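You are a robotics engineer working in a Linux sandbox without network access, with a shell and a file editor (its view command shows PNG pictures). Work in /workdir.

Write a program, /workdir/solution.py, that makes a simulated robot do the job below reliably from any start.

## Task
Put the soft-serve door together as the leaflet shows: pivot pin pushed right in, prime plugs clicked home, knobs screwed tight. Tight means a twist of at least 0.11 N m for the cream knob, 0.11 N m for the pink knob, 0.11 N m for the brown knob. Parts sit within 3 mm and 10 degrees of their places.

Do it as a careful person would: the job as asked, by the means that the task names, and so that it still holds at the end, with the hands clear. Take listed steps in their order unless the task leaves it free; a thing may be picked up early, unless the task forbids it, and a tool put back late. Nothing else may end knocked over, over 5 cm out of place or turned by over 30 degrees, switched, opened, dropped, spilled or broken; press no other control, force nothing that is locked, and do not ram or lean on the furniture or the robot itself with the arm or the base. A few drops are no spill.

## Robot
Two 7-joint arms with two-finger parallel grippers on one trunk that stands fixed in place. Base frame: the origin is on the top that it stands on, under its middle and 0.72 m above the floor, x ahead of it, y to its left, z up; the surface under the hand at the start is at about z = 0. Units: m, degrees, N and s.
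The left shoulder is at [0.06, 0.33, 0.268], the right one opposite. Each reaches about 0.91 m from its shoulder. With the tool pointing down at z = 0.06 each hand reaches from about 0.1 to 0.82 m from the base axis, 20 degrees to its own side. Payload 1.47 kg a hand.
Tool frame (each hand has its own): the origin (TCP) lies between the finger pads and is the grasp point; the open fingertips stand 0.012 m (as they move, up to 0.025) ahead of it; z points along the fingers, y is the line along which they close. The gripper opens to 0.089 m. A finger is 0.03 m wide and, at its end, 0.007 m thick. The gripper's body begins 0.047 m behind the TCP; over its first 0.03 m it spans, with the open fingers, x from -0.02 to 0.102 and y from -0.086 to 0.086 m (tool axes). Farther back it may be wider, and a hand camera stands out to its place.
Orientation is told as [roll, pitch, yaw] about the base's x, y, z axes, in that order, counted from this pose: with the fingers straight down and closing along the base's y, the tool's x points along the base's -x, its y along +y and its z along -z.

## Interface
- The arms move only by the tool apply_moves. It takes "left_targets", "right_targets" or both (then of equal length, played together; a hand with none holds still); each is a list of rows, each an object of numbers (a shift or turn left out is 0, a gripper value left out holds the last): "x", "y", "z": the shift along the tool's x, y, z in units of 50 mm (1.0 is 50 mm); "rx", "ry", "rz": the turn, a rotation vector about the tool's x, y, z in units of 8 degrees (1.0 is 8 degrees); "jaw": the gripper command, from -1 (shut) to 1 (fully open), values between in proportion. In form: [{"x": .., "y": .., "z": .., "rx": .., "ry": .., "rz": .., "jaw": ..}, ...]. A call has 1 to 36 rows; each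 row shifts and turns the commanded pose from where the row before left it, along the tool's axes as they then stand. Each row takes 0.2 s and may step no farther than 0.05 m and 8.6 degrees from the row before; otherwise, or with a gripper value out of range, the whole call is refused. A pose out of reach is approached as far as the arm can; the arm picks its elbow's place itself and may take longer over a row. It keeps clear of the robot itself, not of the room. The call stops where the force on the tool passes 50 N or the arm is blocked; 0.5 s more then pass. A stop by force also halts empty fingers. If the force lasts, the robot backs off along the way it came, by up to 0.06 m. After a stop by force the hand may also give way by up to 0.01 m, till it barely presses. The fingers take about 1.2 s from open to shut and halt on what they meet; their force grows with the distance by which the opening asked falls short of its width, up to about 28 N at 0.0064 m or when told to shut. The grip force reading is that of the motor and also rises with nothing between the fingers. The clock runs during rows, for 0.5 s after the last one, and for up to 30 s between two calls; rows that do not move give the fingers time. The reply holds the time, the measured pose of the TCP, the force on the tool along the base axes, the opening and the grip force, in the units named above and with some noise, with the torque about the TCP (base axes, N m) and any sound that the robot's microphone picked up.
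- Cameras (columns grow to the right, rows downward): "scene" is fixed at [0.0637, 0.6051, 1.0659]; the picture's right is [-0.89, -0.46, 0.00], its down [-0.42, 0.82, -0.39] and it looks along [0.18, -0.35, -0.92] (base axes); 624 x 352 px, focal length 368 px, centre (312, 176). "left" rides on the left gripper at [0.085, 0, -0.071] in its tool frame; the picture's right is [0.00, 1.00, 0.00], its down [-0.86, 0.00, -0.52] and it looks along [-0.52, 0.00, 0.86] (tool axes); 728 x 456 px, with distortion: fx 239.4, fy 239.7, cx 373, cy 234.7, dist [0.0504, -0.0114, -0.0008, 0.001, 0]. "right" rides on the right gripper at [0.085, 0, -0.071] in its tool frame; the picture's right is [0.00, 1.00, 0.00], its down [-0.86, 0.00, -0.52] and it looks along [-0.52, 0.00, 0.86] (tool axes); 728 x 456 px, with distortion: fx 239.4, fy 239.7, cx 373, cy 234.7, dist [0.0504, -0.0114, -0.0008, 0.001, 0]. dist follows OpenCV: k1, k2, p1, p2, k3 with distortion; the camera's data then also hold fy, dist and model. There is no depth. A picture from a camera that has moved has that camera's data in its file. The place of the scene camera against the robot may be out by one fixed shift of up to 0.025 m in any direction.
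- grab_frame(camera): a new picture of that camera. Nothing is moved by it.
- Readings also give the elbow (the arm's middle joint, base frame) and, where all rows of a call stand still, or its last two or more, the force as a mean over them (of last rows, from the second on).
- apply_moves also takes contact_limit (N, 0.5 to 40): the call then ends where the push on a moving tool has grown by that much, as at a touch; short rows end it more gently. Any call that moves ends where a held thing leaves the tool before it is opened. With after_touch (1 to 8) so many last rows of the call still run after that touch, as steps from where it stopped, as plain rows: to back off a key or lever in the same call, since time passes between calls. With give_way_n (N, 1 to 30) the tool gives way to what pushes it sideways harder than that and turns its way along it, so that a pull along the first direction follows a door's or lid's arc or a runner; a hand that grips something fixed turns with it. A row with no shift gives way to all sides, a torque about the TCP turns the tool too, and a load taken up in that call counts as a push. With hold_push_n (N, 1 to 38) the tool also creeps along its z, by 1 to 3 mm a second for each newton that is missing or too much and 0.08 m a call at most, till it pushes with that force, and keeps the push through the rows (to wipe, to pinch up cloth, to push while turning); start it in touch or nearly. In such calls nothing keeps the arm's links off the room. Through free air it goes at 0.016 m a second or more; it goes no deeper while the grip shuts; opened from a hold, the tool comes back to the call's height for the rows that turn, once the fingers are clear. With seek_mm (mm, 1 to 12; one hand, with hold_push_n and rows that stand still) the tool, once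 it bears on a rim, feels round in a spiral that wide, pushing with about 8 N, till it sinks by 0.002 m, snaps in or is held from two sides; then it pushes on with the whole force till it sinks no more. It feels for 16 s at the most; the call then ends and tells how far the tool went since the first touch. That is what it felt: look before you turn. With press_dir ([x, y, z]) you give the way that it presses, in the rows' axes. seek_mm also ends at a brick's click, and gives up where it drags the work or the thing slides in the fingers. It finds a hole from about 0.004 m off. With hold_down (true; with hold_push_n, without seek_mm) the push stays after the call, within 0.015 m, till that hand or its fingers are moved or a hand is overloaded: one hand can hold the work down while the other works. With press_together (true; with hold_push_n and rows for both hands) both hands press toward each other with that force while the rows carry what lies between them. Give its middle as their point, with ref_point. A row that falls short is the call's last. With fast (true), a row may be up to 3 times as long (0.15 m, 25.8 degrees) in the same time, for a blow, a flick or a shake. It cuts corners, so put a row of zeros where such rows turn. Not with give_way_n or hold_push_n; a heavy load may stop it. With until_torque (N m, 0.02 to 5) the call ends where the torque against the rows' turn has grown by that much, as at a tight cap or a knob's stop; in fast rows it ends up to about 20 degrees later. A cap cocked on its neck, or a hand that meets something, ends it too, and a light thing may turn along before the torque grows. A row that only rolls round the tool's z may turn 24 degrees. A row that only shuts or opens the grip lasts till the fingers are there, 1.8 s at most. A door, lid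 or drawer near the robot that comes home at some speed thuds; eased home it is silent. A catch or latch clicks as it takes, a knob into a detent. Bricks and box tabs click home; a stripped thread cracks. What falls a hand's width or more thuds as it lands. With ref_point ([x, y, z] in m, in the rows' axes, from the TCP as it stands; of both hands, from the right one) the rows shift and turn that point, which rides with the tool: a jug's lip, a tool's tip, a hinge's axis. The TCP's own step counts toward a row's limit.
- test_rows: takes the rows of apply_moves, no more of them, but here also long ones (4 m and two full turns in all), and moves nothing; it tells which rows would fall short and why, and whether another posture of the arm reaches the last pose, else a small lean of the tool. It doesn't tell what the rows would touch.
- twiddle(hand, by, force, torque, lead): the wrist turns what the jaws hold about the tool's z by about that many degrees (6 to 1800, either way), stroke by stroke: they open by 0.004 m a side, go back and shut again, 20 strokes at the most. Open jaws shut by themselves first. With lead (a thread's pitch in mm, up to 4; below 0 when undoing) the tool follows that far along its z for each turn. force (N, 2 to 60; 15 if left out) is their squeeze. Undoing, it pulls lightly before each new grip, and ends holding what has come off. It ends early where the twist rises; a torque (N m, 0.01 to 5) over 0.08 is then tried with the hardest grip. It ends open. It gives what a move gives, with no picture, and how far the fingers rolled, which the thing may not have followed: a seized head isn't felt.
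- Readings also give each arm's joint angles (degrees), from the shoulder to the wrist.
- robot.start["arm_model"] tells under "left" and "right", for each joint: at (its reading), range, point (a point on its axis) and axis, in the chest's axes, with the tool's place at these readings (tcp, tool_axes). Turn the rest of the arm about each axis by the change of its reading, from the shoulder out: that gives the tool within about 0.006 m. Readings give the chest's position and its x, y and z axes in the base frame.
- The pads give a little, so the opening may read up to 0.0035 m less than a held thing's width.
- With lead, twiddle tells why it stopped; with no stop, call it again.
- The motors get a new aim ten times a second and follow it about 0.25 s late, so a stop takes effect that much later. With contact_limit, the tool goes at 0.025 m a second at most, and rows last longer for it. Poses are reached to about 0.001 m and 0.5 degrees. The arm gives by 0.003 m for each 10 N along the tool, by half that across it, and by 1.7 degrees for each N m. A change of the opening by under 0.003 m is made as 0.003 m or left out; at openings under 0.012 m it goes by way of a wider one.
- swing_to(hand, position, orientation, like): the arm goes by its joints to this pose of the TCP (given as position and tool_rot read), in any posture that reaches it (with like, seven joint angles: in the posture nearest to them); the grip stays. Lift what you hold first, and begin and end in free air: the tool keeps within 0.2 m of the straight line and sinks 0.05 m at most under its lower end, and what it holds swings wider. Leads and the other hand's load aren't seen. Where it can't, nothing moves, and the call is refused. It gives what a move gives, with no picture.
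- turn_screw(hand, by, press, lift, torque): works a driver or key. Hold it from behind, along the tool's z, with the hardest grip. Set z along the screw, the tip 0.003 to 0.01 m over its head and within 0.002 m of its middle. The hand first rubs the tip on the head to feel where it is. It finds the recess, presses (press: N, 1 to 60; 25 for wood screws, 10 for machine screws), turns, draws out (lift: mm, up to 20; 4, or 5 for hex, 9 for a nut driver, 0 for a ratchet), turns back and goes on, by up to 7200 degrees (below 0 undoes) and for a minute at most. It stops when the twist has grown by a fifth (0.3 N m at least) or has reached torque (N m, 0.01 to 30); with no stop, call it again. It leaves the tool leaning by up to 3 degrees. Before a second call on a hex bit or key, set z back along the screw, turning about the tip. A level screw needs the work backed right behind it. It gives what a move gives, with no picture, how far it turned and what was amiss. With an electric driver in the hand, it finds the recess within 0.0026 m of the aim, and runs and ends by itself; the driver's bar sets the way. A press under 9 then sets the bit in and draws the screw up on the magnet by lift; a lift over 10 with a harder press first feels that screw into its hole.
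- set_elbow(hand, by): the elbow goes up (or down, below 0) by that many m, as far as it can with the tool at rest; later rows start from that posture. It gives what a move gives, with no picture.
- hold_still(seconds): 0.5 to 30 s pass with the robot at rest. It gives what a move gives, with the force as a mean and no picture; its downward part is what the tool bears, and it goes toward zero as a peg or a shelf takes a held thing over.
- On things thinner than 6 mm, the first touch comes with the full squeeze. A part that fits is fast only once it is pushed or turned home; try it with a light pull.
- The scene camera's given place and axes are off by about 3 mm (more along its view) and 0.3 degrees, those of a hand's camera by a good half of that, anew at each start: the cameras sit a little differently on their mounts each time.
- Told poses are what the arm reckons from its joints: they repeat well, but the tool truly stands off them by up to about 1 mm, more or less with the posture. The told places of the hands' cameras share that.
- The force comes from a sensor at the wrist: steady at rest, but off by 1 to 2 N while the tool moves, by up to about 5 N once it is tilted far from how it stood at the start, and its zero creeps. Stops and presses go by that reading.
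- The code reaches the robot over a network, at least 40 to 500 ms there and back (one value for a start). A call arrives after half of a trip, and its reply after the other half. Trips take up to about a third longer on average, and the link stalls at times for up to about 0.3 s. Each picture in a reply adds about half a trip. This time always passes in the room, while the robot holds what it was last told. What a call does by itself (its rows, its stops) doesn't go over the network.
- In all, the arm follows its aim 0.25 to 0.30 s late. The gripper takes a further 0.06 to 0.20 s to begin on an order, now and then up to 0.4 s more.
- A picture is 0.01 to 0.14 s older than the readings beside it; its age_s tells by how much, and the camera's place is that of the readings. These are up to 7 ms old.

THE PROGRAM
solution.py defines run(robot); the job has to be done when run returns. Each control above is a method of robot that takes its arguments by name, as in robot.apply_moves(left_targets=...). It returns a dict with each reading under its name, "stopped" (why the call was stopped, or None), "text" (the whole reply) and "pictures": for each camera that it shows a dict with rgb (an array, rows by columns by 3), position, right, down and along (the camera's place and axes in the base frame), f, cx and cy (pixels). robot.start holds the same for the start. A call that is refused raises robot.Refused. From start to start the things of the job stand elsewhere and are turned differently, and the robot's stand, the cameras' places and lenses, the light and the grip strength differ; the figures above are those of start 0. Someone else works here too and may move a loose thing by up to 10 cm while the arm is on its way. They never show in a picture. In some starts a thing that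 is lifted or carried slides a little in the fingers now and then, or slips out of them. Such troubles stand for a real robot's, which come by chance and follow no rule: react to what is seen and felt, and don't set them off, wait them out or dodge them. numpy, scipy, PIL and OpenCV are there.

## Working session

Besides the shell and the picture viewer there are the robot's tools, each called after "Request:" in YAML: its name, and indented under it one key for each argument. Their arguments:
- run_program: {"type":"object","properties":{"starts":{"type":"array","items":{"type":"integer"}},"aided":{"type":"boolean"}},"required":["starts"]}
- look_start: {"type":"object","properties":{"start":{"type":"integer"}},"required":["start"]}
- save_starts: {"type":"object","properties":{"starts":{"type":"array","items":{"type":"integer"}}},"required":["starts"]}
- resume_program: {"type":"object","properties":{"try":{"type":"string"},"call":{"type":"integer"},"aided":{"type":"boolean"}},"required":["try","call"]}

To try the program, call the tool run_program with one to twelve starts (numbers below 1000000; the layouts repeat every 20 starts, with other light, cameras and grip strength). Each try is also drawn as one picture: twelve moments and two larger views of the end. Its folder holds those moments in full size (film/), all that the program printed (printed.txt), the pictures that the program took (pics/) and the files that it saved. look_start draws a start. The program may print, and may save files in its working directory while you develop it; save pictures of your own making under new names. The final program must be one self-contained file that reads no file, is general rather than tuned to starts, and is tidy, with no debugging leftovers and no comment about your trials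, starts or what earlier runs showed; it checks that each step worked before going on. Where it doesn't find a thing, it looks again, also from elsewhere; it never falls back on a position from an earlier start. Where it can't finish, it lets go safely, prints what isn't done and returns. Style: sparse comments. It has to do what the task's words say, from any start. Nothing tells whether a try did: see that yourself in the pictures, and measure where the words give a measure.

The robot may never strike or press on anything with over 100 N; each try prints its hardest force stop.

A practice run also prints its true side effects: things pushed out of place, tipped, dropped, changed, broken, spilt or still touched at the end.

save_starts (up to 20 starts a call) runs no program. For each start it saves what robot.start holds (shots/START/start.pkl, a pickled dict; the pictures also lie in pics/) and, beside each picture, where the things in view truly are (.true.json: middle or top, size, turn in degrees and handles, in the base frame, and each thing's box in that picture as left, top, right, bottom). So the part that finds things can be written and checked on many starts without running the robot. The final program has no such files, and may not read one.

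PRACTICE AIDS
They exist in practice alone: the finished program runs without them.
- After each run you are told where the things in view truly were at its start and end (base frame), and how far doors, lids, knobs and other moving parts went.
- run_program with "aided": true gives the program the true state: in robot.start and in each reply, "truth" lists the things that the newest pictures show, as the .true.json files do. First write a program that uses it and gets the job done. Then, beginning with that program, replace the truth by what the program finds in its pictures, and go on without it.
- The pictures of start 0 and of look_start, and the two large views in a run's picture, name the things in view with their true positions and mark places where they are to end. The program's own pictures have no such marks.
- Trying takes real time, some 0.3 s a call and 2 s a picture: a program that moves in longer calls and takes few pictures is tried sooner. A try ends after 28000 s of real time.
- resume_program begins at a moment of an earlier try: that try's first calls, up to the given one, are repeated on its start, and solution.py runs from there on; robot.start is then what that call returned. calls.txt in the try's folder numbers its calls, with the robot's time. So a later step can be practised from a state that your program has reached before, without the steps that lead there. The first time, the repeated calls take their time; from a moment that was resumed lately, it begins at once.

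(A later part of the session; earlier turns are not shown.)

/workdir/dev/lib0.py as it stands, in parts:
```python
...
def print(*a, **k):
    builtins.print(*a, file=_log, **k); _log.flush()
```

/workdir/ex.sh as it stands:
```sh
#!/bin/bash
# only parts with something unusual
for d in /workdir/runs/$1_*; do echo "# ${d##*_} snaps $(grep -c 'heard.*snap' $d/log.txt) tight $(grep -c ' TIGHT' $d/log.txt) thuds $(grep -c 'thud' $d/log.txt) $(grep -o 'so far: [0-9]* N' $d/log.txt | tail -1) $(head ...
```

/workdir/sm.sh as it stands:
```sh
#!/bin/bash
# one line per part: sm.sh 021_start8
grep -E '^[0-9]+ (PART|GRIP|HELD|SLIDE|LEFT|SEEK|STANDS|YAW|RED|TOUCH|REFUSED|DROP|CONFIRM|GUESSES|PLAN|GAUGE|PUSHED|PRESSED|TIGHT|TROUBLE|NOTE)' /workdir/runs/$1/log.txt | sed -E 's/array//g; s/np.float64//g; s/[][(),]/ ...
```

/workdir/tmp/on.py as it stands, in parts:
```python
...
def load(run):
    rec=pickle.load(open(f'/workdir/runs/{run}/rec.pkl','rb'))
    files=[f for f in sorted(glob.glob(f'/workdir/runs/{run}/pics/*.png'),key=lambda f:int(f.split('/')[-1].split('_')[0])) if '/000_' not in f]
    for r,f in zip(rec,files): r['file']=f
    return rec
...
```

Request:
run_program:
  starts: [160,161,162,163,164,165,166,167,168,169,170,171]

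```text
start 160: the program ran to its end; ended at 2098 s after 1016 calls; force stops 0; side effects: none; picture: runs/060_start160/film.png
truly, at the start (base frame, m): spout seal middle [0.327, 0.568, 0.021], turned -91.0 degrees; spout liner middle [0.169, 0.601, 0.052], turned -69.0 degrees; draw valve middle [0.118, 0.581, 0.048], turned -69.0 degrees; draw lever middle [0.22, 0.016, 0.042], turned -111.0 degrees; spout seal middle [0.326, 0.513, 0.021], turned -91.0 degrees; spout liner middle [0.189, 0.55, 0.052], turned -69.0 degrees; draw valve middle [0.137, 0.53, 0.048], turned -69.0 degrees; draw lever middle [0.2, -0.035, 0.042], turned -111.0 degrees; spout seal middle [0.325, 0.458, 0.021], turned -91.0 degrees; spout liner middle [0.209, 0.498, 0.052], turned -69.0 degrees; draw valve middle [0.157, 0.479, 0.048], turned -69.0 degrees; pivot pin middle [0.302, -0.077, 0.032], turned -7.0 degrees; cream knob middle [0.251, -0.055, 0.039], turned -111.0 degrees; pink knob middle [0.232, -0.106, 0.039], turned -111.0 degrees; brown knob middle [0.271, -0.003, 0.039], turned -111.0 degrees; prime plug middle [0.081, 0.538, 0.039], turned -69.0 degrees
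truly, at the end (base frame, m): spout seal middle [0.236, 0.305, 0.124], turned -90.0 degrees; spout liner middle [0.236, 0.305, 0.091], turned -93.0 degrees; draw valve middle [0.236, 0.304, 0.122], turned -93.0 degrees; draw lever middle [0.219, 0.305, 0.173], turned -91.0 degrees; spout seal middle [0.236, 0.25, 0.124], turned -91.0 degrees; spout liner middle [0.236, 0.249, 0.091], turned -90.0 degrees; draw valve middle [0.236, 0.249, 0.122], turned -92.0 degrees; draw lever middle [0.219, 0.249, 0.173], turned -92.0 degrees; spout seal middle [0.236, 0.195, 0.124], turned -91.0 degrees; spout liner middle [0.236, 0.194, 0.091], turned -89.0 degrees; draw valve middle [0.236, 0.194, 0.122], turned -91.0 degrees; draw lever middle [0.219, 0.194, 0.173], turned -92.0 degrees; pivot pin middle [0.203, 0.235, 0.147], turned 175.0 degrees; vanilla card middle [0.278, 0.305, 0.152], turned -90.0 degrees; chocolate card middle [0.278, 0.194, 0.152], turned -90.0 degrees; cream knob middle [0.203, 0.305, 0.221], turned -91.0 degrees

start 161: the program ran to its end; ended at 1462 s after 741 calls; force stops 0; side effects: none; picture: runs/060_start161/film.png
truly, at the start (base frame, m): spout seal middle [0.327, 0.556, 0.021], turned -109.0 degrees; spout liner middle [0.108, 0.602, 0.052], turned -76.0 degrees; draw valve middle [0.055, 0.589, 0.048], turned -76.0 degrees; draw lever middle [0.201, 0.009, 0.042], turned -77.0 degrees; spout seal middle [0.309, 0.504, 0.021], turned -109.0 degrees; spout liner middle [0.121, 0.549, 0.052], turned -76.0 degrees; draw valve middle [0.067, 0.536, 0.048], turned -76.0 degrees; draw lever middle [0.213, -0.044, 0.042], turned -77.0 degrees; spout seal middle [0.291, 0.452, 0.021], turned -109.0 degrees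; spout liner middle [0.134, 0.495, 0.052], turned -76.0 degrees; draw valve middle [0.08, 0.482, 0.048], turned -76.0 degrees; draw lever middle [0.225, -0.098, 0.042], turned -77.0 degrees; pivot pin middle [0.321, -0.023, 0.032], turned 26.0 degrees; vanilla card middle [0.153, -0.099, 0.045], turned -77.0 degrees; chocolate card middle [0.136, -0.021, 0.045], turned -77.0 degrees; cream knob middle [0.266, -0.032, 0.039], turned -77.0 degrees
truly, at the end (base frame, m): spout seal middle [0.236, 0.305, 0.124], turned -89.0 degrees; spout liner middle [0.236, 0.305, 0.091], turned -88.0 degrees; draw valve middle [0.236, 0.304, 0.122], turned -93.0 degrees; draw lever middle [0.218, 0.305, 0.173], turned -90.0 degrees; spout seal middle [0.236, 0.25, 0.124], turned -91.0 degrees; spout liner middle [0.236, 0.249, 0.091], turned -91.0 degrees; draw valve middle [0.236, 0.249, 0.122], turned -94.0 degrees; draw lever middle [0.219, 0.25, 0.173], turned -91.0 degrees; spout liner middle [0.236, 0.195, 0.091], turned -87.0 degrees; draw valve middle [0.236, 0.194, 0.122], turned -92.0 degrees; draw lever middle [0.219, 0.195, 0.173], turned -91.0 degrees; pivot pin middle [0.203, 0.236, 0.147], turned 1.0 degrees; vanilla card middle [0.278, 0.304, 0.152], turned -90.0 degrees; chocolate card middle [0.278, 0.194, 0.152], turned -90.0 degrees; cream knob middle [0.203, 0.305, 0.221], turned -90.0 degrees; pink knob middle [0.203, 0.25, 0.221], turned -91.0 degrees

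start 162: the program ran to its end; ended at 1727 s after 742 calls; force stops 0; side effects: none; picture: runs/060_start162/film.png
truly, at the start (base frame, m): spout seal middle [0.232, 0.609, 0.021], turned -89.0 degrees; spout liner middle [0.119, 0.591, 0.052], turned -83.0 degrees; draw valve middle [0.064, 0.584, 0.048], turned -83.0 degrees; draw lever middle [0.213, -0.021, 0.042], turned -115.0 degrees; spout seal middle [0.232, 0.554, 0.021], turned -89.0 degrees; spout liner middle [0.126, 0.536, 0.052], turned -83.0 degrees; draw valve middle [0.071, 0.529, 0.048], turned -83.0 degrees; draw lever middle [0.19, -0.071, 0.042], turned -115.0 degrees; spout seal middle [0.233, 0.499, 0.021], turned -89.0 degrees; spout liner middle [0.132, 0.481, 0.052], turned -83.0 degrees; draw valve middle [0.078, 0.475, 0.048], turned -83.0 degrees; draw lever middle [0.166, -0.121, 0.042], turned -115.0 degrees; pivot pin middle [0.287, -0.121, 0.032], turned -12.0 degrees; vanilla card middle [0.109, -0.077, 0.045], turned -115.0 degrees; chocolate card middle [0.143, -0.005, 0.045], turned -115.0 degrees; cream knob middle [0.239, -0.094, 0.039], turned -115.0 degrees
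truly, at the end (base frame, m): spout seal middle [0.236, 0.305, 0.124], turned -88.0 degrees; spout liner middle [0.235, 0.305, 0.091], turned -90.0 degrees; draw valve middle [0.236, 0.304, 0.122], turned -92.0 degrees; draw lever middle [0.219, 0.305, 0.173], turned -92.0 degrees; spout seal middle [0.236, 0.25, 0.124], turned -91.0 degrees; spout liner middle [0.235, 0.25, 0.091], turned -91.0 degrees; draw valve middle [0.236, 0.249, 0.122], turned -93.0 degrees; draw lever middle [0.219, 0.25, 0.173], turned -92.0 degrees; spout seal middle [0.236, 0.194, 0.124], turned -91.0 degrees; spout liner middle [0.235, 0.195, 0.091], turned -118.0 degrees; draw valve middle [0.236, 0.194, 0.122], turned -94.0 degrees; draw lever middle [0.219, 0.195, 0.173], turned -92.0 degrees; pivot pin middle [0.203, 0.236, 0.147], turned 97.0 degrees; vanilla card middle [0.278, 0.305, 0.152], turned -90.0 degrees; chocolate card middle [0.278, 0.195, 0.152], turned -90.0 degrees; cream knob middle [0.203, 0.305, 0.221], turned -91.0 degrees

start 163: the program ran to its end; ended at 1439 s after 739 calls; force stops 0; side effects: none; picture: runs/060_start163/film.png
truly, at the start (base frame, m): spout seal middle [0.343, 0.632, 0.021], turned -114.0 degrees; spout liner middle [0.194, 0.575, 0.052], turned -108.0 degrees; draw valve middle [0.141, 0.592, 0.048], turned -108.0 degrees; draw lever middle [0.167, -0.015, 0.042], turned -74.0 degrees; spout seal middle [0.321, 0.582, 0.021], turned -114.0 degrees; spout liner middle [0.177, 0.523, 0.052], turned -108.0 degrees; draw valve middle [0.124, 0.54, 0.048], turned -108.0 degrees; draw lever middle [0.181, -0.068, 0.042], turned -74.0 degrees; spout seal middle [0.298, 0.532, 0.021], turned -114.0 degrees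; spout liner middle [0.16, 0.471, 0.052], turned -108.0 degrees; draw valve middle [0.108, 0.488, 0.048], turned -108.0 degrees; draw lever middle [0.196, -0.121, 0.042], turned -74.0 degrees; pivot pin middle [0.288, -0.042, 0.032], turned 29.0 degrees; vanilla card middle [0.124, -0.126, 0.045], turned -74.0 degrees; chocolate card middle [0.103, -0.049, 0.045], turned -74.0 degrees; cream knob middle [0.234, -0.054, 0.039], turned -74.0 degrees
truly, at the end (base frame, m): spout seal middle [0.236, 0.305, 0.124], turned -92.0 degrees; spout liner middle [0.236, 0.305, 0.091], turned -92.0 degrees; draw valve middle [0.236, 0.304, 0.122], turned -93.0 degrees; draw lever middle [0.219, 0.305, 0.173], turned -91.0 degrees; spout seal middle [0.235, 0.25, 0.124], turned -94.0 degrees; spout liner middle [0.235, 0.25, 0.091], turned -90.0 degrees; draw valve middle [0.236, 0.249, 0.122], turned -92.0 degrees; draw lever middle [0.219, 0.25, 0.173], turned -92.0 degrees; spout seal middle [0.235, 0.196, 0.124], turned -89.0 degrees; spout liner middle [0.236, 0.195, 0.091], turned -122.0 degrees; draw valve middle [0.236, 0.194, 0.122], turned -91.0 degrees; draw lever middle [0.219, 0.195, 0.173], turned -92.0 degrees; pivot pin middle [0.203, 0.236, 0.147], turned 153.0 degrees; vanilla card middle [0.278, 0.305, 0.152], turned -90.0 degrees; chocolate card middle [0.278, 0.195, 0.152], turned -90.0 degrees; cream knob middle [0.203, 0.305, 0.221], turned -91.0 degrees

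start 164: the program ran to its end; ended at 1837 s after 859 calls; force stops 0; side effects: none; picture: runs/060_start164/film.png
truly, at the start (base frame, m): spout seal middle [0.328, 0.641, 0.021], turned -89.0 degrees; spout liner middle [0.184, 0.578, 0.052], turned -112.0 degrees; draw valve middle [0.133, 0.599, 0.048], turned -112.0 degrees; draw lever middle [0.17, 0.026, 0.042], turned -80.0 degrees; spout seal middle [0.329, 0.586, 0.021], turned -89.0 degrees; spout liner middle [0.164, 0.527, 0.052], turned -112.0 degrees; draw valve middle [0.113, 0.548, 0.048], turned -112.0 degrees; draw lever middle [0.179, -0.028, 0.042], turned -80.0 degrees; spout seal middle [0.33, 0.531, 0.021], turned -89.0 degrees; spout liner middle [0.143, 0.476, 0.052], turned -112.0 degrees; draw valve middle [0.092, 0.497, 0.048], turned -112.0 degrees; draw lever middle [0.188, -0.083, 0.042], turned -80.0 degrees; pivot pin middle [0.287, -0.013, 0.032], turned 23.0 degrees; cream knob middle [0.232, -0.019, 0.039], turned -80.0 degrees; pink knob middle [0.242, -0.074, 0.039], turned -80.0 degrees; brown knob middle [0.223, 0.035, 0.039], turned -80.0 degrees
truly, at the end (base frame, m): spout seal middle [0.236, 0.305, 0.124], turned -92.0 degrees; spout liner middle [0.236, 0.305, 0.091], turned -94.0 degrees; draw valve middle [0.236, 0.304, 0.122], turned -93.0 degrees; draw lever middle [0.219, 0.305, 0.173], turned -90.0 degrees; spout seal middle [0.236, 0.25, 0.124], turned -90.0 degrees; spout liner middle [0.236, 0.249, 0.091], turned -92.0 degrees; draw valve middle [0.236, 0.249, 0.122], turned -94.0 degrees; draw lever middle [0.219, 0.249, 0.173], turned -91.0 degrees; spout seal middle [0.236, 0.194, 0.124], turned -89.0 degrees; spout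 liner middle [0.236, 0.195, 0.091], turned -150.0 degrees; draw valve middle [0.236, 0.194, 0.122], turned -91.0 degrees; draw lever middle [0.219, 0.195, 0.173], turned -91.0 degrees; pivot pin middle [0.203, 0.236, 0.147], turned 179.0 degrees; vanilla card middle [0.279, 0.305, 0.152], turned -90.0 degrees; chocolate card middle [0.278, 0.194, 0.152], turned -90.0 degrees; cream knob middle [0.203, 0.305, 0.221], turned -83.0 degrees

start 165: the program ran to its end; ended at 1425 s after 739 calls; force stops 0; side effects: none; picture: runs/060_start165/film.png
truly, at the start (base frame, m): spout seal middle [0.384, 0.04, 0.021], turned -109.0 degrees; spout liner middle [0.215, 0.117, 0.052], turned -88.0 degrees; draw valve middle [0.16, 0.115, 0.048], turned -88.0 degrees; draw lever middle [0.192, -0.467, 0.042], turned -98.0 degrees; spout seal middle [0.366, -0.012, 0.021], turned -109.0 degrees; spout liner middle [0.217, 0.062, 0.052], turned -88.0 degrees; draw valve middle [0.162, 0.06, 0.048], turned -88.0 degrees; draw lever middle [0.184, -0.522, 0.042], turned -98.0 degrees; spout seal middle [0.348, -0.064, 0.021], turned -109.0 degrees; spout liner middle [0.219, 0.007, 0.052], turned -88.0 degrees; draw valve middle [0.164, 0.005, 0.048], turned -88.0 degrees; draw lever middle [0.176, -0.576, 0.042], turned -98.0 degrees; pivot pin middle [0.292, -0.541, 0.032], turned 5.0 degrees; vanilla card middle [0.108, -0.551, 0.045], turned -98.0 degrees; chocolate card middle [0.12, -0.472, 0.045], turned -98.0 degrees; cream knob middle [0.238, -0.53, 0.039], turned -98.0 degrees
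truly, at the end (base frame, m): spout seal middle [0.236, -0.195, 0.124], turned -86.0 degrees; spout liner middle [0.236, -0.195, 0.091], turned -92.0 degrees; draw valve middle [0.236, -0.196, 0.122], turned -92.0 degrees; draw lever middle [0.218, -0.195, 0.173], turned -91.0 degrees; spout seal middle [0.236, -0.25, 0.124], turned -91.0 degrees; spout liner middle [0.236, -0.25, 0.091], turned -92.0 degrees; draw valve middle [0.236, -0.251, 0.122], turned -92.0 degrees; draw lever middle [0.218, -0.25, 0.173], turned -90.0 degrees; spout seal middle [0.236, -0.306, 0.124], turned -92.0 degrees; spout liner middle [0.235, -0.305, 0.091], turned -94.0 degrees; draw valve middle [0.235, -0.306, 0.122], turned -94.0 degrees; draw lever middle [0.218, -0.305, 0.173], turned -91.0 degrees; pivot pin middle [0.203, -0.264, 0.147], turned 0.0 degrees; vanilla card middle [0.278, -0.195, 0.152], turned -90.0 degrees; chocolate card middle [0.278, -0.306, 0.152], turned -90.0 degrees; cream knob middle [0.203, -0.195, 0.221], turned -91.0 degrees

start 166: the program ran to its end; ended at 1915 s after 830 calls; force stops 0; side effects: none; picture: runs/060_start166/film.png
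truly, at the start (base frame, m): spout seal middle [0.274, 0.547, 0.021], turned -67.0 degrees; spout liner middle [0.164, 0.634, 0.052], turned -80.0 degrees; draw valve middle [0.11, 0.624, 0.048], turned -80.0 degrees; draw lever middle [0.165, 0.061, 0.042], turned -98.0 degrees; spout seal middle [0.296, 0.496, 0.021], turned -67.0 degrees; spout liner middle [0.173, 0.58, 0.052], turned -80.0 degrees; draw valve middle [0.119, 0.57, 0.048], turned -80.0 degrees; draw lever middle [0.157, 0.006, 0.042], turned -98.0 degrees; spout seal middle [0.318, 0.446, 0.021], turned -67.0 degrees; spout liner middle [0.183, 0.526, 0.052], turned -80.0 degrees; draw valve middle [0.129, 0.516, 0.048], turned -80.0 degrees; draw lever middle [0.149, -0.048, 0.042], turned -98.0 degrees; pivot pin middle [0.265, -0.012, 0.032], turned 6.0 degrees; vanilla card middle [0.081, -0.023, 0.045], turned -98.0 degrees; cream knob middle [0.211, -0.001, 0.039], turned -98.0 degrees; pink knob middle [0.203, -0.056, 0.039], turned -98.0 degrees
truly, at the end (base frame, m): spout seal middle [0.236, 0.305, 0.124], turned -92.0 degrees; spout liner middle [0.236, 0.305, 0.091], turned -92.0 degrees; draw valve middle [0.236, 0.304, 0.122], turned -93.0 degrees; draw lever middle [0.219, 0.305, 0.173], turned -90.0 degrees; spout seal middle [0.236, 0.25, 0.124], turned -90.0 degrees; spout liner middle [0.236, 0.25, 0.091], turned -91.0 degrees; draw valve middle [0.236, 0.249, 0.122], turned -92.0 degrees; draw lever middle [0.219, 0.25, 0.173], turned -91.0 degrees; spout seal middle [0.236, 0.195, 0.124], turned -92.0 degrees; spout liner middle [0.236, 0.195, 0.091], turned -93.0 degrees; draw valve middle [0.236, 0.194, 0.122], turned -93.0 degrees; draw lever middle [0.218,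 0.195, 0.173], turned -90.0 degrees; pivot pin middle [0.203, 0.236, 0.147], turned 3.0 degrees; vanilla card middle [0.278, 0.305, 0.152], turned -90.0 degrees; chocolate card middle [0.278, 0.194, 0.152], turned -90.0 degrees; cream knob middle [0.203, 0.305, 0.221], turned -90.0 degrees

start 167: the program ran to its end; ended at 1761 s after 804 calls; force stops 0; side effects: none; picture: runs/060_start167/film.png
truly, at the start (base frame, m): spout seal middle [0.377, 0.511, 0.021], turned -106.0 degrees; spout liner middle [0.223, 0.557, 0.052], turned -127.0 degrees; draw valve middle [0.18, 0.59, 0.048], turned -127.0 degrees; draw lever middle [0.194, -0.051, 0.042], turned -59.0 degrees; spout seal middle [0.362, 0.459, 0.021], turned -106.0 degrees; spout liner middle [0.19, 0.513, 0.052], turned -127.0 degrees; draw valve middle [0.146, 0.546, 0.048], turned -127.0 degrees; draw lever middle [0.222, -0.098, 0.042], turned -59.0 degrees; spout seal middle [0.347, 0.406, 0.021], turned -106.0 degrees; spout liner middle [0.157, 0.469, 0.052], turned -127.0 degrees; draw valve middle [0.113, 0.502, 0.048], turned -127.0 degrees; draw lever middle [0.251, -0.145, 0.042], turned -59.0 degrees; pivot pin middle [0.318, -0.043, 0.032], turned 45.0 degrees; cream knob middle [0.269, -0.069, 0.039], turned -59.0 degrees; pink knob middle [0.298, -0.116, 0.039], turned -59.0 degrees; brown knob middle [0.241, -0.022, 0.039], turned -59.0 degrees
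truly, at the end (base frame, m): spout seal middle [0.236, 0.305, 0.124], turned -91.0 degrees; spout liner middle [0.236, 0.305, 0.091], turned -91.0 degrees; draw valve middle [0.236, 0.304, 0.122], turned -91.0 degrees; draw lever middle [0.219, 0.305, 0.173], turned -90.0 degrees; spout seal middle [0.236, 0.25, 0.124], turned -89.0 degrees; spout liner middle [0.236, 0.249, 0.091], turned -89.0 degrees; draw valve middle [0.236, 0.249, 0.122], turned -91.0 degrees; draw lever middle [0.219, 0.249, 0.173], turned -93.0 degrees; spout liner middle [0.235, 0.194, 0.091], turned -149.0 degrees; draw valve middle [0.236, 0.194, 0.122], turned -91.0 degrees; draw lever middle [0.219, 0.195, 0.173], turned -91.0 degrees; pivot pin middle [0.203, 0.237, 0.147], turned 179.0 degrees; vanilla card middle [0.278, 0.305, 0.152], turned -90.0 degrees; chocolate card middle [0.278, 0.195, 0.152], turned -90.0 degrees; cream knob middle [0.203, 0.305, 0.221], turned -96.0 degrees; pink knob middle [0.203, 0.25, 0.221], turned -92.0 degrees

start 168: the program ran to its end; ended at 1540 s after 754 calls; force stops 0; side effects: none; picture: runs/060_start168/film.png
truly, at the start (base frame, m): spout seal middle [0.384, 0.522, 0.021], turned -95.0 degrees; spout liner middle [0.125, 0.579, 0.052], turned -89.0 degrees; draw valve middle [0.07, 0.578, 0.048], turned -89.0 degrees; draw lever middle [0.23, -0.028, 0.042], turned -88.0 degrees; spout seal middle [0.379, 0.467, 0.021], turned -95.0 degrees; spout liner middle [0.126, 0.524, 0.052], turned -89.0 degrees; draw valve middle [0.071, 0.523, 0.048], turned -89.0 degrees; draw lever middle [0.233, -0.083, 0.042], turned -88.0 degrees; spout seal middle [0.375, 0.412, 0.021], turned -95.0 degrees; spout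 liner middle [0.127, 0.469, 0.052], turned -89.0 degrees; draw valve middle [0.072, 0.468, 0.048], turned -89.0 degrees; draw lever middle [0.235, -0.138, 0.042], turned -88.0 degrees; pivot pin middle [0.342, -0.082, 0.032], turned 16.0 degrees; vanilla card middle [0.164, -0.126, 0.045], turned -88.0 degrees; chocolate card middle [0.16, -0.046, 0.045], turned -88.0 degrees; cream knob middle [0.287, -0.081, 0.039], turned -88.0 degrees
truly, at the end (base frame, m): spout seal middle [0.236, 0.305, 0.124], turned -89.0 degrees; spout liner middle [0.236, 0.305, 0.091], turned -93.0 degrees; draw valve middle [0.236, 0.304, 0.122], turned -93.0 degrees; draw lever middle [0.219, 0.305, 0.173], turned -91.0 degrees; spout liner middle [0.236, 0.249, 0.091], turned -88.0 degrees; draw valve middle [0.236, 0.249, 0.122], turned -93.0 degrees; draw lever middle [0.219, 0.249, 0.173], turned -92.0 degrees; spout seal middle [0.236, 0.195, 0.124], turned -92.0 degrees; spout liner middle [0.235, 0.195, 0.091], turned -121.0 degrees; draw valve middle [0.235, 0.194, 0.122], turned -94.0 degrees; draw lever middle [0.219, 0.195, 0.173], turned -91.0 degrees; pivot pin middle [0.203, 0.236, 0.147], turned 2.0 degrees; vanilla card middle [0.278, 0.304, 0.152], turned -90.0 degrees; chocolate card middle [0.278, 0.194, 0.152], turned -90.0 degrees; cream knob middle [0.203, 0.305, 0.221], turned -91.0 degrees; pink knob middle [0.203, 0.25, 0.221], turned -92.0 degrees

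start 169: the program ran to its end; ended at 1445 s after 740 calls; force stops 0; side effects: none; picture: runs/060_start169/film.png
truly, at the start (base frame, m): spout seal middle [0.369, 0.078, 0.021], turned -85.0 degrees; spout liner middle [0.224, 0.051, 0.052], turned -104.0 degrees; draw valve middle [0.17, 0.064, 0.048], turned -104.0 degrees; draw lever middle [0.181, -0.512, 0.042], turned -88.0 degrees; spout seal middle [0.373, 0.024, 0.021], turned -85.0 degrees; spout liner middle [0.21, -0.002, 0.052], turned -104.0 degrees; draw valve middle [0.157, 0.011, 0.048], turned -104.0 degrees; draw lever middle [0.183, -0.567, 0.042], turned -88.0 degrees; spout seal middle [0.378, -0.031, 0.021], turned -85.0 degrees; spout liner middle [0.197, -0.056, 0.052], turned -104.0 degrees; draw valve middle [0.143, -0.042, 0.048], turned -104.0 degrees; draw lever middle [0.185, -0.622, 0.042], turned -88.0 degrees; pivot pin middle [0.293, -0.566, 0.032], turned 16.0 degrees; vanilla card middle [0.114, -0.61, 0.045], turned -88.0 degrees; chocolate card middle [0.111, -0.53, 0.045], turned -88.0 degrees; cream knob middle [0.238, -0.565, 0.039], turned -88.0 degrees
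truly, at the end (base frame, m): spout seal middle [0.235, -0.195, 0.124], turned -89.0 degrees; spout liner middle [0.235, -0.195, 0.091], turned -90.0 degrees; draw valve middle [0.236, -0.196, 0.122], turned -93.0 degrees; draw lever middle [0.218, -0.195, 0.173], turned -90.0 degrees; spout seal middle [0.236, -0.25, 0.124], turned -89.0 degrees; spout liner middle [0.235, -0.251, 0.091], turned -91.0 degrees; draw valve middle [0.236, -0.251, 0.122], turned -93.0 degrees; draw lever middle [0.218, -0.25, 0.173], turned -91.0 degrees; spout seal middle [0.236, -0.305, 0.124], turned -90.0 degrees; spout liner middle [0.235, -0.306, 0.091], turned -90.0 degrees; draw valve middle [0.235, -0.306, 0.122], turned -92.0 degrees; draw lever middle [0.218, -0.305, 0.173], turned -93.0 degrees; pivot pin middle [0.203, -0.264, 0.147], turned 179.0 degrees; vanilla card middle [0.278, -0.196, 0.152], turned -90.0 degrees; chocolate card middle [0.277, -0.306, 0.152], turned -90.0 degrees; cream knob middle [0.203, -0.195, 0.221], turned -89.0 degrees

start 170: the program ran to its end; ended at 1767 s after 758 calls; force stops 0; side effects: none; picture: runs/060_start170/film.png
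truly, at the start (base frame, m): spout seal middle [0.338, 0.565, 0.021], turned -104.0 degrees; spout liner middle [0.214, 0.56, 0.052], turned -109.0 degrees; draw valve middle [0.162, 0.578, 0.048], turned -109.0 degrees; draw lever middle [0.291, -0.029, 0.042], turned -116.0 degrees; spout seal middle [0.324, 0.512, 0.021], turned -104.0 degrees; spout liner middle [0.196, 0.508, 0.052], turned -109.0 degrees; draw valve middle [0.144, 0.526, 0.048], turned -109.0 degrees; draw lever middle [0.268, -0.079, 0.042], turned -116.0 degrees; spout seal middle [0.311, 0.458, 0.021], turned -104.0 degrees; spout liner middle [0.178, 0.456, 0.052], turned -109.0 degrees; draw valve middle [0.126, 0.474, 0.048], turned -109.0 degrees; draw lever middle [0.244, -0.128, 0.042], turned -116.0 degrees; pivot pin middle [0.365, -0.129, 0.032], turned -12.0 degrees; vanilla card middle [0.187, -0.084, 0.045], turned -116.0 degrees; chocolate card middle [0.221, -0.012, 0.045], turned -116.0 degrees; cream knob middle [0.317, -0.102, 0.039], turned -116.0 degrees
truly, at the end (base frame, m): spout seal middle [0.236, 0.304, 0.124], turned -86.0 degrees; spout liner middle [0.236, 0.305, 0.091], turned -86.0 degrees; draw valve middle [0.236, 0.304, 0.122], turned -92.0 degrees; draw lever middle [0.219, 0.305, 0.173], turned -91.0 degrees; spout seal middle [0.235, 0.25, 0.124], turned -94.0 degrees; spout liner middle [0.236, 0.25, 0.091], turned -77.0 degrees; draw valve middle [0.236, 0.249, 0.122], turned -94.0 degrees; draw lever middle [0.219, 0.25, 0.173], turned -92.0 degrees; spout liner middle [0.236, 0.195, 0.091], turned -124.0 degrees; draw valve middle [0.236, 0.194, 0.122], turned -92.0 degrees; draw lever middle [0.219, 0.195, 0.173], turned -90.0 degrees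; pivot pin middle [0.203, 0.236, 0.147], turned 176.0 degrees; vanilla card middle [0.278, 0.305, 0.152], turned -90.0 degrees; chocolate card middle [0.278, 0.194, 0.152], turned -90.0 degrees; cream knob middle [0.203, 0.305, 0.221], turned -91.0 degrees; pink knob middle [0.203, 0.25, 0.221], turned -92.0 degrees

start 171: the program ran to its end; ended at 1558 s after 753 calls; force stops 0; side effects: none; picture: runs/060_start171/film.png
truly, at the start (base frame, m): spout seal middle [0.334, 0.102, 0.021], turned -94.0 degrees; spout liner middle [0.239, 0.134, 0.052], turned -93.0 degrees; draw lever middle [0.154, -0.511, 0.042], turned -90.0 degrees; spout seal middle [0.33, 0.047, 0.021], turned -94.0 degrees; spout liner middle [0.237, 0.079, 0.052], turned -93.0 degrees; draw lever middle [0.154, -0.566, 0.042], turned -90.0 degrees; spout seal middle [0.327, -0.008, 0.021], turned -94.0 degrees; spout liner middle [0.234, 0.024, 0.052], turned -93.0 degrees; draw lever middle [0.155, -0.621, 0.042], turned -90.0 degrees; pivot pin middle [0.264, -0.569, 0.032], turned 14.0 degrees; vanilla card middle [0.084, -0.606, 0.045], turned -90.0 degrees; chocolate card middle [0.084, -0.526, 0.045], turned -90.0 degrees; cream knob middle [0.209, -0.566, 0.039], turned -90.0 degrees; pink knob middle [0.209, -0.621, 0.039], turned -90.0 degrees; brown knob middle [0.209, -0.511, 0.039], turned -90.0 degrees; lever rack middle [0.174, -0.566, 0.018], turned -90.0 degrees
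truly, at the end (base frame, m): spout seal middle [0.236, -0.195, 0.124], turned -93.0 degrees; spout liner middle [0.236, -0.195, 0.091], turned -100.0 degrees; draw valve middle [0.236, -0.196, 0.122], turned -94.0 degrees; draw lever middle [0.219, -0.195, 0.173], turned -91.0 degrees; spout seal middle [0.236, -0.25, 0.124], turned -88.0 degrees; spout liner middle [0.236, -0.25, 0.091], turned -94.0 degrees; draw valve middle [0.236, -0.251, 0.122], turned -93.0 degrees; draw lever middle [0.218, -0.25, 0.173], turned -90.0 degrees; spout seal middle [0.235, -0.305, 0.124], turned -101.0 degrees; spout liner middle [0.236, -0.305, 0.091], turned -91.0 degrees; draw valve middle [0.236, -0.306, 0.122], turned -92.0 degrees; draw lever middle [0.219, -0.305, 0.173], turned -91.0 degrees; pivot pin middle [0.203, -0.264, 0.147], turned 180.0 degrees; vanilla card middle [0.278, -0.194, 0.152], turned -90.0 degrees; chocolate card middle [0.278, -0.304, 0.152], turned -89.0 degrees; cream knob middle [0.203, -0.195, 0.221], turned -92.0 degrees
```

```bash
cd /workdir; ls runs/060_start160 runs/060_start160/film; for d in runs/060_*; do echo "$d printed: [$(cat $d/printed.txt | tr '\n' ' ' | cut -c1-200)] snaps $(grep -c snap $d/calls.txt) rose $(grep -c 'rose to' $d/calls.txt) left $(grep -c 'left the tool' $d/calls.txt) thud $(grep -c thud $d/calls.txt)"; done; tail -12 runs/060_start160/calls.txt | cut -c1-250
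```

```text
runs/060_start160:
calls.txt
film
film.png
pics
printed.txt
solution.py

runs/060_start160/film:
00_0s.png
01_55s.png
02_108s.png
03_192s.png
04_298s.png
05_456s.png
06_682s.png
07_854s.png
08_1066s.png
09_1385s.png
10_1711s.png
11_2098s.png
runs/060_start160 printed: [] snaps 0 rose 0 left 0 thud 0
runs/060_start161 printed: [] snaps 0 rose 0 left 0 thud 0
runs/060_start162 printed: [] snaps 0 rose 0 left 0 thud 0
runs/060_start163 printed: [] snaps 0 rose 0 left 0 thud 0
runs/060_start164 printed: [] snaps 0 rose 0 left 0 thud 0
runs/060_start165 printed: [] snaps 0 rose 0 left 0 thud 0
runs/060_start166 printed: [] snaps 0 rose 0 left 0 thud 0
runs/060_start167 printed: [] snaps 0 rose 0 left 0 thud 0
runs/060_start168 printed: [] snaps 0 rose 0 left 0 thud 0
runs/060_start169 printed: [] snaps 0 rose 0 left 0 thud 0
runs/060_start170 printed: [] snaps 0 rose 0 left 0 thud 0
runs/060_start171 printed: [] snaps 0 rose 0 left 0 thud 0
1002 2046.5 s twiddle
1003 2050.6 s apply_moves
1004 2059.0 s twiddle
1005 2063.1 s apply_moves
1006 2071.5 s twiddle
1007 2075.6 s apply_moves
1008 2090.9 s twiddle
1009 2092.1 s apply_moves
1010 2094.6 s apply_moves
1011 2094.8 s grab_frame
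1012 2096.2 s apply_moves
1013 2098.3 s swing_to
```

View /workdir/runs/060_start160/film.png

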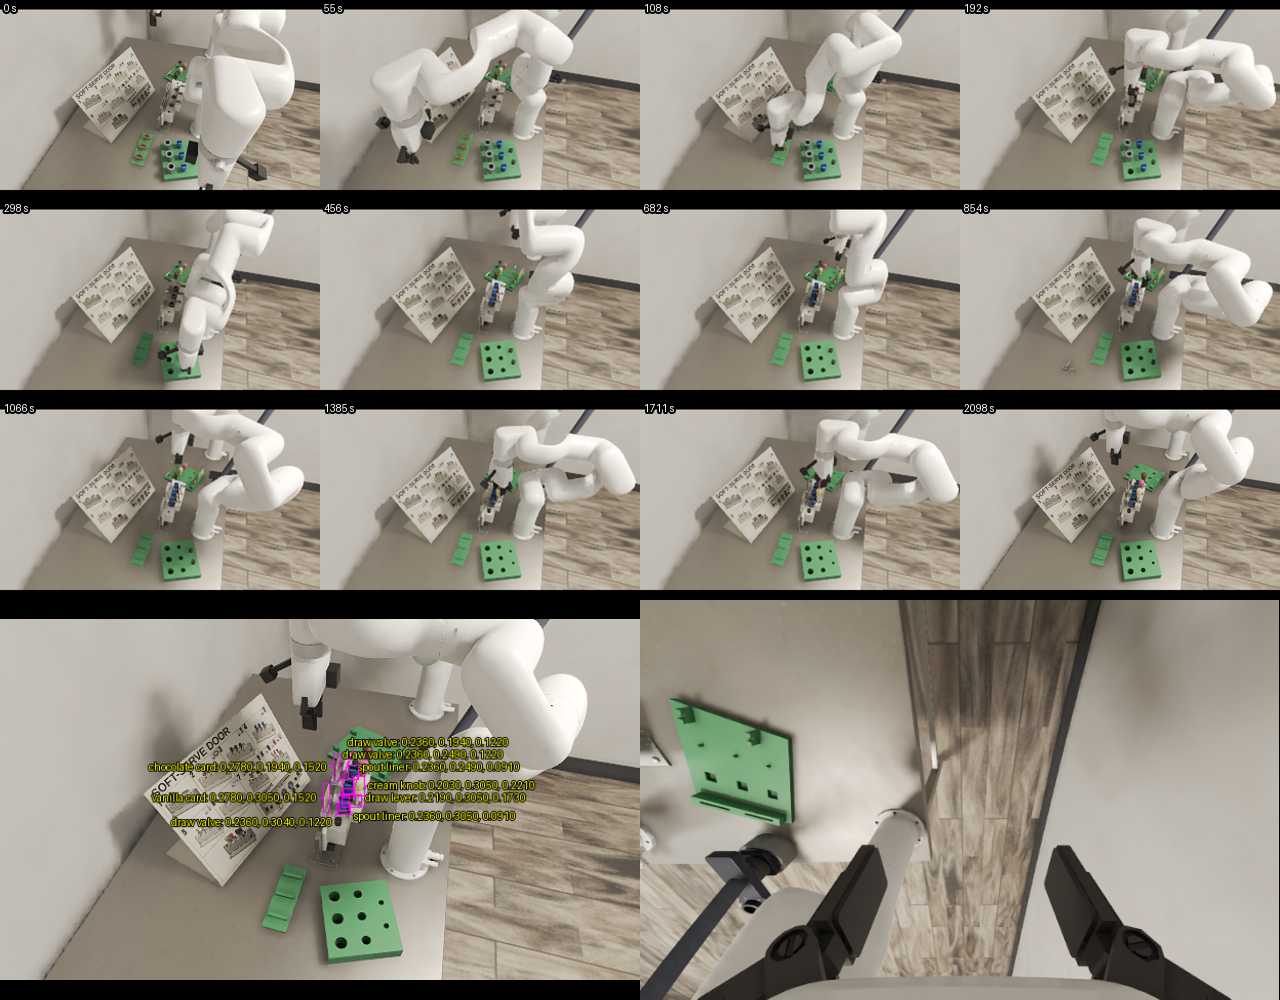

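```bash
cd /workdir && ls runs/060_start160/pics | tail -4; cat > tmp/ends.py <<'EOF'
import sys,glob,re
from PIL import Image, ImageDraw
run=sys.argv[1]
ds=sorted(glob.glob(f'/workdir/runs/{run}_*'))
W,H=485,304
sheet=Image.new('RGB',(W*3,H*((len(ds)+2)//3)))
for i,d in enumerate(ds):
    ps=sorted(glob.glob(d+'/pics/*.png'),key=lambda p:int(re.match(r'\d+',p.split('/')[-1]).group()))
    im=Image.open(ps[-1]).convert('RGB').crop((60,0,728-60,380)).resize((W,H))
    ImageDraw.Draw(im).text((4,4),d[-3:]+' '+str(len(ps)),fill=(255,255,0))
    sheet.paste(im,(W*(i%3),H*(i//3)))
    c=open(d+'/calls.txt').read()
    print(d[-3:],len(ps),'pics',c.count('twiddle'),'twiddles',c.count('swing_to'),'swings')
sheet.save('/workdir/tmp/a.png')
EOF
python3 tmp/ends.py 060
```

```text
974_left.json
974_left.png
976_left.json
976_left.png
160 202 pics 51 twiddles 119 swings
161 140 pics 51 twiddles 57 swings
162 140 pics 51 twiddles 57 swings
163 140 pics 51 twiddles 59 swings
164 163 pics 51 twiddles 65 swings
165 140 pics 51 twiddles 57 swings
166 155 pics 51 twiddles 70 swings
167 153 pics 51 twiddles 65 swings
168 144 pics 51 twiddles 61 swings
169 140 pics 51 twiddles 57 swings
170 143 pics 51 twiddles 57 swings
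171 143 pics 51 twiddles 57 swings
```

View /workdir/tmp/a.png

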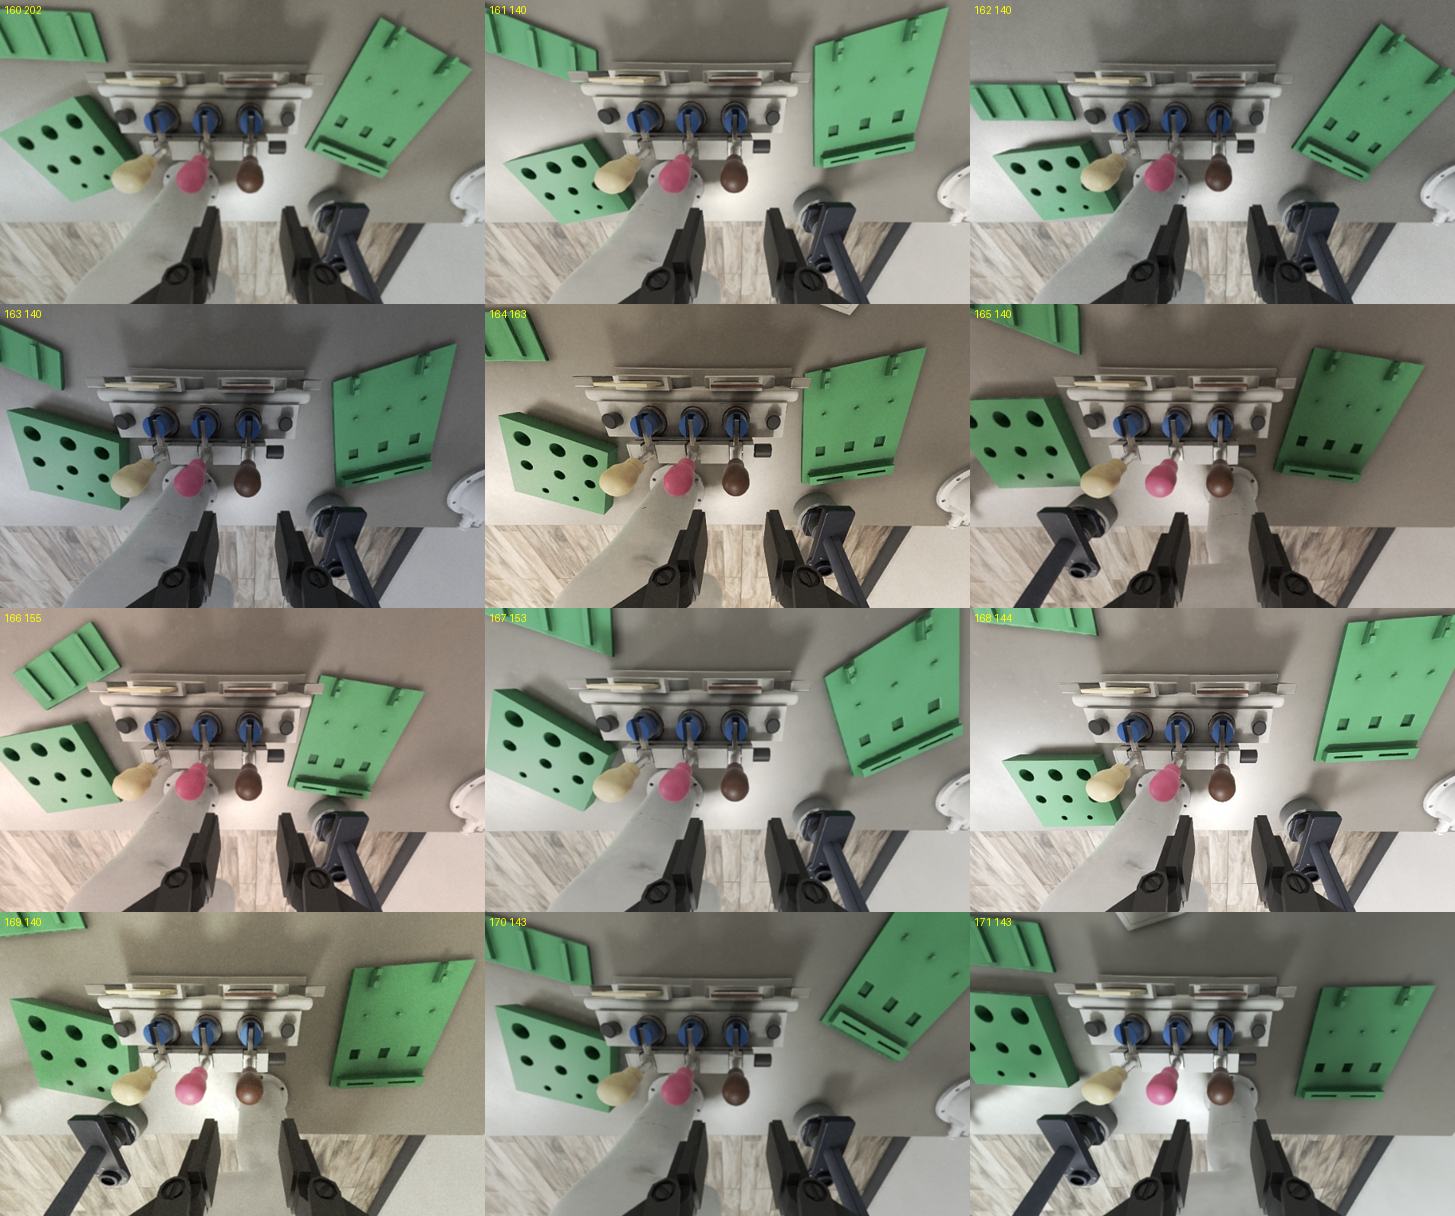

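```bash
cd /workdir; cat > tmp/extra.py <<'EOF'
import sys,glob,re,json,difflib
import numpy as np
run=sys.argv[1]
def seq(d):
    ps=sorted(glob.glob(d+'/pics/*.json'),key=lambda p:int(re.match(r'\d+',p.split('/')[-1]).group()))
    return [(int(re.match(r'\d+',p.split('/')[-1]).group()),np.round(np.array(json.load(open(p))['position'])*1000).astype(int)) for p in ps]
def calls(d): return [l.split() for l in open(d+'/calls.txt') if l[0].isdigit()]
ref=[c[-1] for c in calls(f'/workdir/runs/060_start162')]
for d in sorted(glob.glob(f'/workdir/runs/{run}_*')):
    c=calls(d); n=[x[-1] for x in c]
    out=[]
    for op,i1,i2,j1,j2 in difflib.SequenceMatcher(None,ref,n,autojunk=False).get_opcodes():
        if op!='equal' and 'grab_frame' in n[j1:j2]: out.append((i1,j1,j2,n[j1:j2].count('grab_frame')))
    print(d[-3:],out)
print(len(seq('/workdir/runs/060_start162')))
EOF
python3 tmp/extra.py 060; head -3 runs/060_start160/calls.txt; cat runs/060_start160/pics/976_left.json | head -c 600
```

```text
160 [(294, 264, 273, 1), (395, 373, 377, 1), (400, 382, 593, 51), (411, 604, 608, 1), (412, 609, 610, 1), (414, 614, 615, 1), (533, 705, 805, 18)]
161 [(112, 110, 111, 1), (119, 121, 201, 17)]
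162 []
163 [(82, 82, 95, 4), (84, 97, 110, 2)]
164 [(320, 321, 348, 6), (377, 405, 485, 16), (446, 554, 563, 1)]
165 []
166 [(349, 350, 435, 15), (408, 493, 526, 6)]
167 [(377, 264, 410, 31), (398, 431, 459, 6)]
168 [(0, 0, 8, 4), (175, 157, 187, 6), (570, 580, 644, 6)]
169 []
170 [(321, 149, 325, 36), (378, 382, 394, 3)]
171 [(469, 468, 483, 3)]
140
1 3.6 s swing_to
2 3.8 s grab_frame
3 6.6 s swing_to
{"position": [0.2883, 0.2488, 0.3394], "right": [0.0006, -1.0, -0.0001], "down": [-0.858, -0.0006, 0.5138], "along": [-0.5138, -0.0001, -0.858], "f": 239.4, "cx": 373.0, "cy": 234.7, "fy": 239.7, "dist": [0.0504, -0.0114, -0.0008, 0.001, 0], "model": "radial", "age_s": 0.033}
```

```bash
cd /workdir && W=1500 ./ex.sh 059 | grep -A6 -E '^# start(61|63)' | cut -c1-1500
```

```text
# start61 snaps 0 tight 0 thuds 2  Stopped before the left plug was fitted: it was not found again. 
r lever:|moved 6 -16 0 -17.| ok
p pin:|moved -65 12 0 14.| ok
c card:DROP 0.11|C 0.26|R|G-0.2|R|C 0.0|C 0.0|R|C 0.52 40 128 e407|R|C 0.0|R|C 0.0|R|C 0.0|R|C 0.0|C 0.0|it was not found again|C 0.27|R|G1.9|C 0.0|C 0.45 50 28 e6|C 0.26|C 0.32|C 0.35|C 0.32|C 0.19|C 0.42 27 97 e162|P home 6 3 10 0|P home> -1 -27 ok
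l plug:|DROP 0.83|C 0.2|R|G1|C 0.3|C 0.28|C 0.41 278 172 142 167 e|C 0.0|C 0.0|C 0.28|C 0.1|C 0.06|it was not found again|C 0.17|R|G1.1|C 0.23|C 0.31|C 0.0|C 0.17|C 0.0|C 0.29|C 0.0|C 0.21|it was not found again|C 0.16|R|G1.1|C 0.24|C 0.3|C 0.17|C 0.0|C 0.0|C 0.0|C 0.24|C 0.24|it was not found again|C 0.17|R|G1|C 0.32|C 0.31|C 0.28|C 0.0|C 0.0|C 0.0|C 0.3|C 0.21|it was not found again|C 0.15|R|G1.1|C 0.33|C 0.31|C 0.31|C 0.0|C 0.0|C 0.31|C 0.0|C 0.08|it was not found again|C 0.16|R|G1.1|C 0.36|C 0.3|C 0.32|C 0.0|C 0.0|C 0.27|C 0.0|C 0.06|it was not found again|C 0.16|R|G1.1|C 0.36|C 0.31|C 0.0|C 0.19|C 0.0|C 0.28|C 0.0|C 0.21|it was not found again|C 0.16|R|G1.1|C 0.34|C 0.27|C 0.34|C 0.0|C 0.0|C 0.27|C 0.0|C 0.07|it was not found again|C 0.17|R|G1.2|C 0.33|C 0.31|C 0.32|C 0.0|C 0.0|C 0.29|C 0.0|C 0.2|it was not found again|C 0.14|R|G1.1|C 0.22|C 0.31|C 0.24|C 0.0|C 0.0|C 0.29|C 0.0|C 0.2|it was not found again|C 0.16|R|G1.1|C 0.32|C 0.31|C 0.0|C 0.0|C 0.26|C 0.0|C 0.05|C 0.07|it was not found again|C 0.17|R|G1.1|C 0.3|C 0.3|C 0.29|C 0.0|C 0.0|C 0.32|C 0.0|C 0.07|it was not found again|TROUBLE it was not found again|
# start62 snaps 0 tight 0 thuds 3  Stopped before the middle seal was fitted: it was not found again. 
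l seal:|DROP 0.53|C 0.92 14 179 e1|P home 6 19 0 0|P home> 0 1|it is not in the fingers|C 0.0|R|G4.4|C 0.0|it was not found again|C 0.0|R|G4.8|C 0.0|it was not found again|C 0.53 23 178 e2|R|G4.6|C 0.5 22 179 e1|C 0.51 22 179 e1|P home 6 19 -1 0|P home> 0 -1 ok
--
# start63 snaps 0 tight 0 thuds 3  Stopped before the middle lever was fitted: it was not found again. 
m liner:|moved -73 12 0 8.| ok
m valve:|moved 16 25 0 -3.| ok
l lever:|DROP 0.89|C 0.19|R|G0.8|C 0.2|C 0.19|C 0.31|C 0.8 6 94 e1|P lie 6 71 -5 -30|P lie> 0 -27|C 0.68 8 94 e1|P home 2.5 11 17 46|R|P stand 6 11 -9 47|R|P lie 6 11 0 0|P lie> 0 0|C 0.72 7 95 e1|P home 2.5 11 17 46|P home> 0 -48|L 8.4|SEEK -0.8|SEEK -1.7|C 0.82 42 0 e0 ok
m lever:|SLIDE sag 11 -15 136 56|stuck|it slipped out of the fingers|C 0.2|R|G2.1|C 0.0|C 0.0|C 0.0|C 0.0|C 0.0|C 0.25|C 0.21|C 0.24|it was not found again|C 0.19|R|G2.1|C 0.0|C 0.0|C 0.0|C 0.0|C 0.0|C 0.0|C 0.25|C 0.14|it was not found again|C 0.21|R|G2.3|C 0.0|C 0.0|C 0.0|C 0.0|C 0.0|C 0.0|C 0.24|C 0.23|it was not found again|C 0.21|R|G2.4|C 0.0|C 0.0|C 0.0|C 0.0|C 0.0|C 0.23|C 0.24|C 0.0|it was not found again|C 0.28|R|G2.2|C 0.0|C 0.0|C 0.0|C 0.0|C 0.0|C 0.27|C 0.0|C 0.24|it was not found again|C 0.19|R|G2.2|C 0.0|C 0.0|C 0.0|C 0.0|C 0.0|C 0.0|C 0.2|C 0.23|it was not found again|C 0.18|R|G2.2|C 0.0|C 0.0|C 0.0|C 0.0|C 0.0|C 0.2|C 0.0|C 0.24|it was not found again|C 0.16|R|G1.9|C 0.0|C 0.0|C 0.0|C 0.0|C 0.68 21 99 e1|it lies where the fingers cannot take it|
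r lever:|DROP 0.11|C 0.73 16 114 e1|P lie 6 11 0 0|it slipped out of the fingers|C 0.73 15 73 e2|P home 2.5 11 0 30|R|P stand> 0 -43|C 0.69 36 0 e1|P home 6 11 0 0|P stand> 0 0|C 0.73 36 0 e1|P home 6 11 0 0|P home> 0 0|L 7.8|SEEK -0.4|SEEK -0.3|C 0.83 41 1 e1 ok
m lever:C 0.23|R|G2|C 0.0|C 0.0|C 0.0|C 0.0|C 0.0|C 0.0|C 0.2|C 0.24|it was not found again|C 0.18|R|G2.2|C 0.0|C 0.0|C 0.0|C 0.0|C 0.0|C 0.23|C 0.0|C 0.21|it was not found again|C 0.19|R|G2.1|C 0.0|C 0.0|C 0.0|C 0.0|C 0.0|C 0.0|C 0.18|C 0.24|it was not found again|C 0.18|R|G2.2|C 0.0|C 0.0|C 0.0|C 0.0|C 0.0|C 0.0|C 0.2|C 0.22|it was not found again|TROUBLE it was not found again|
```

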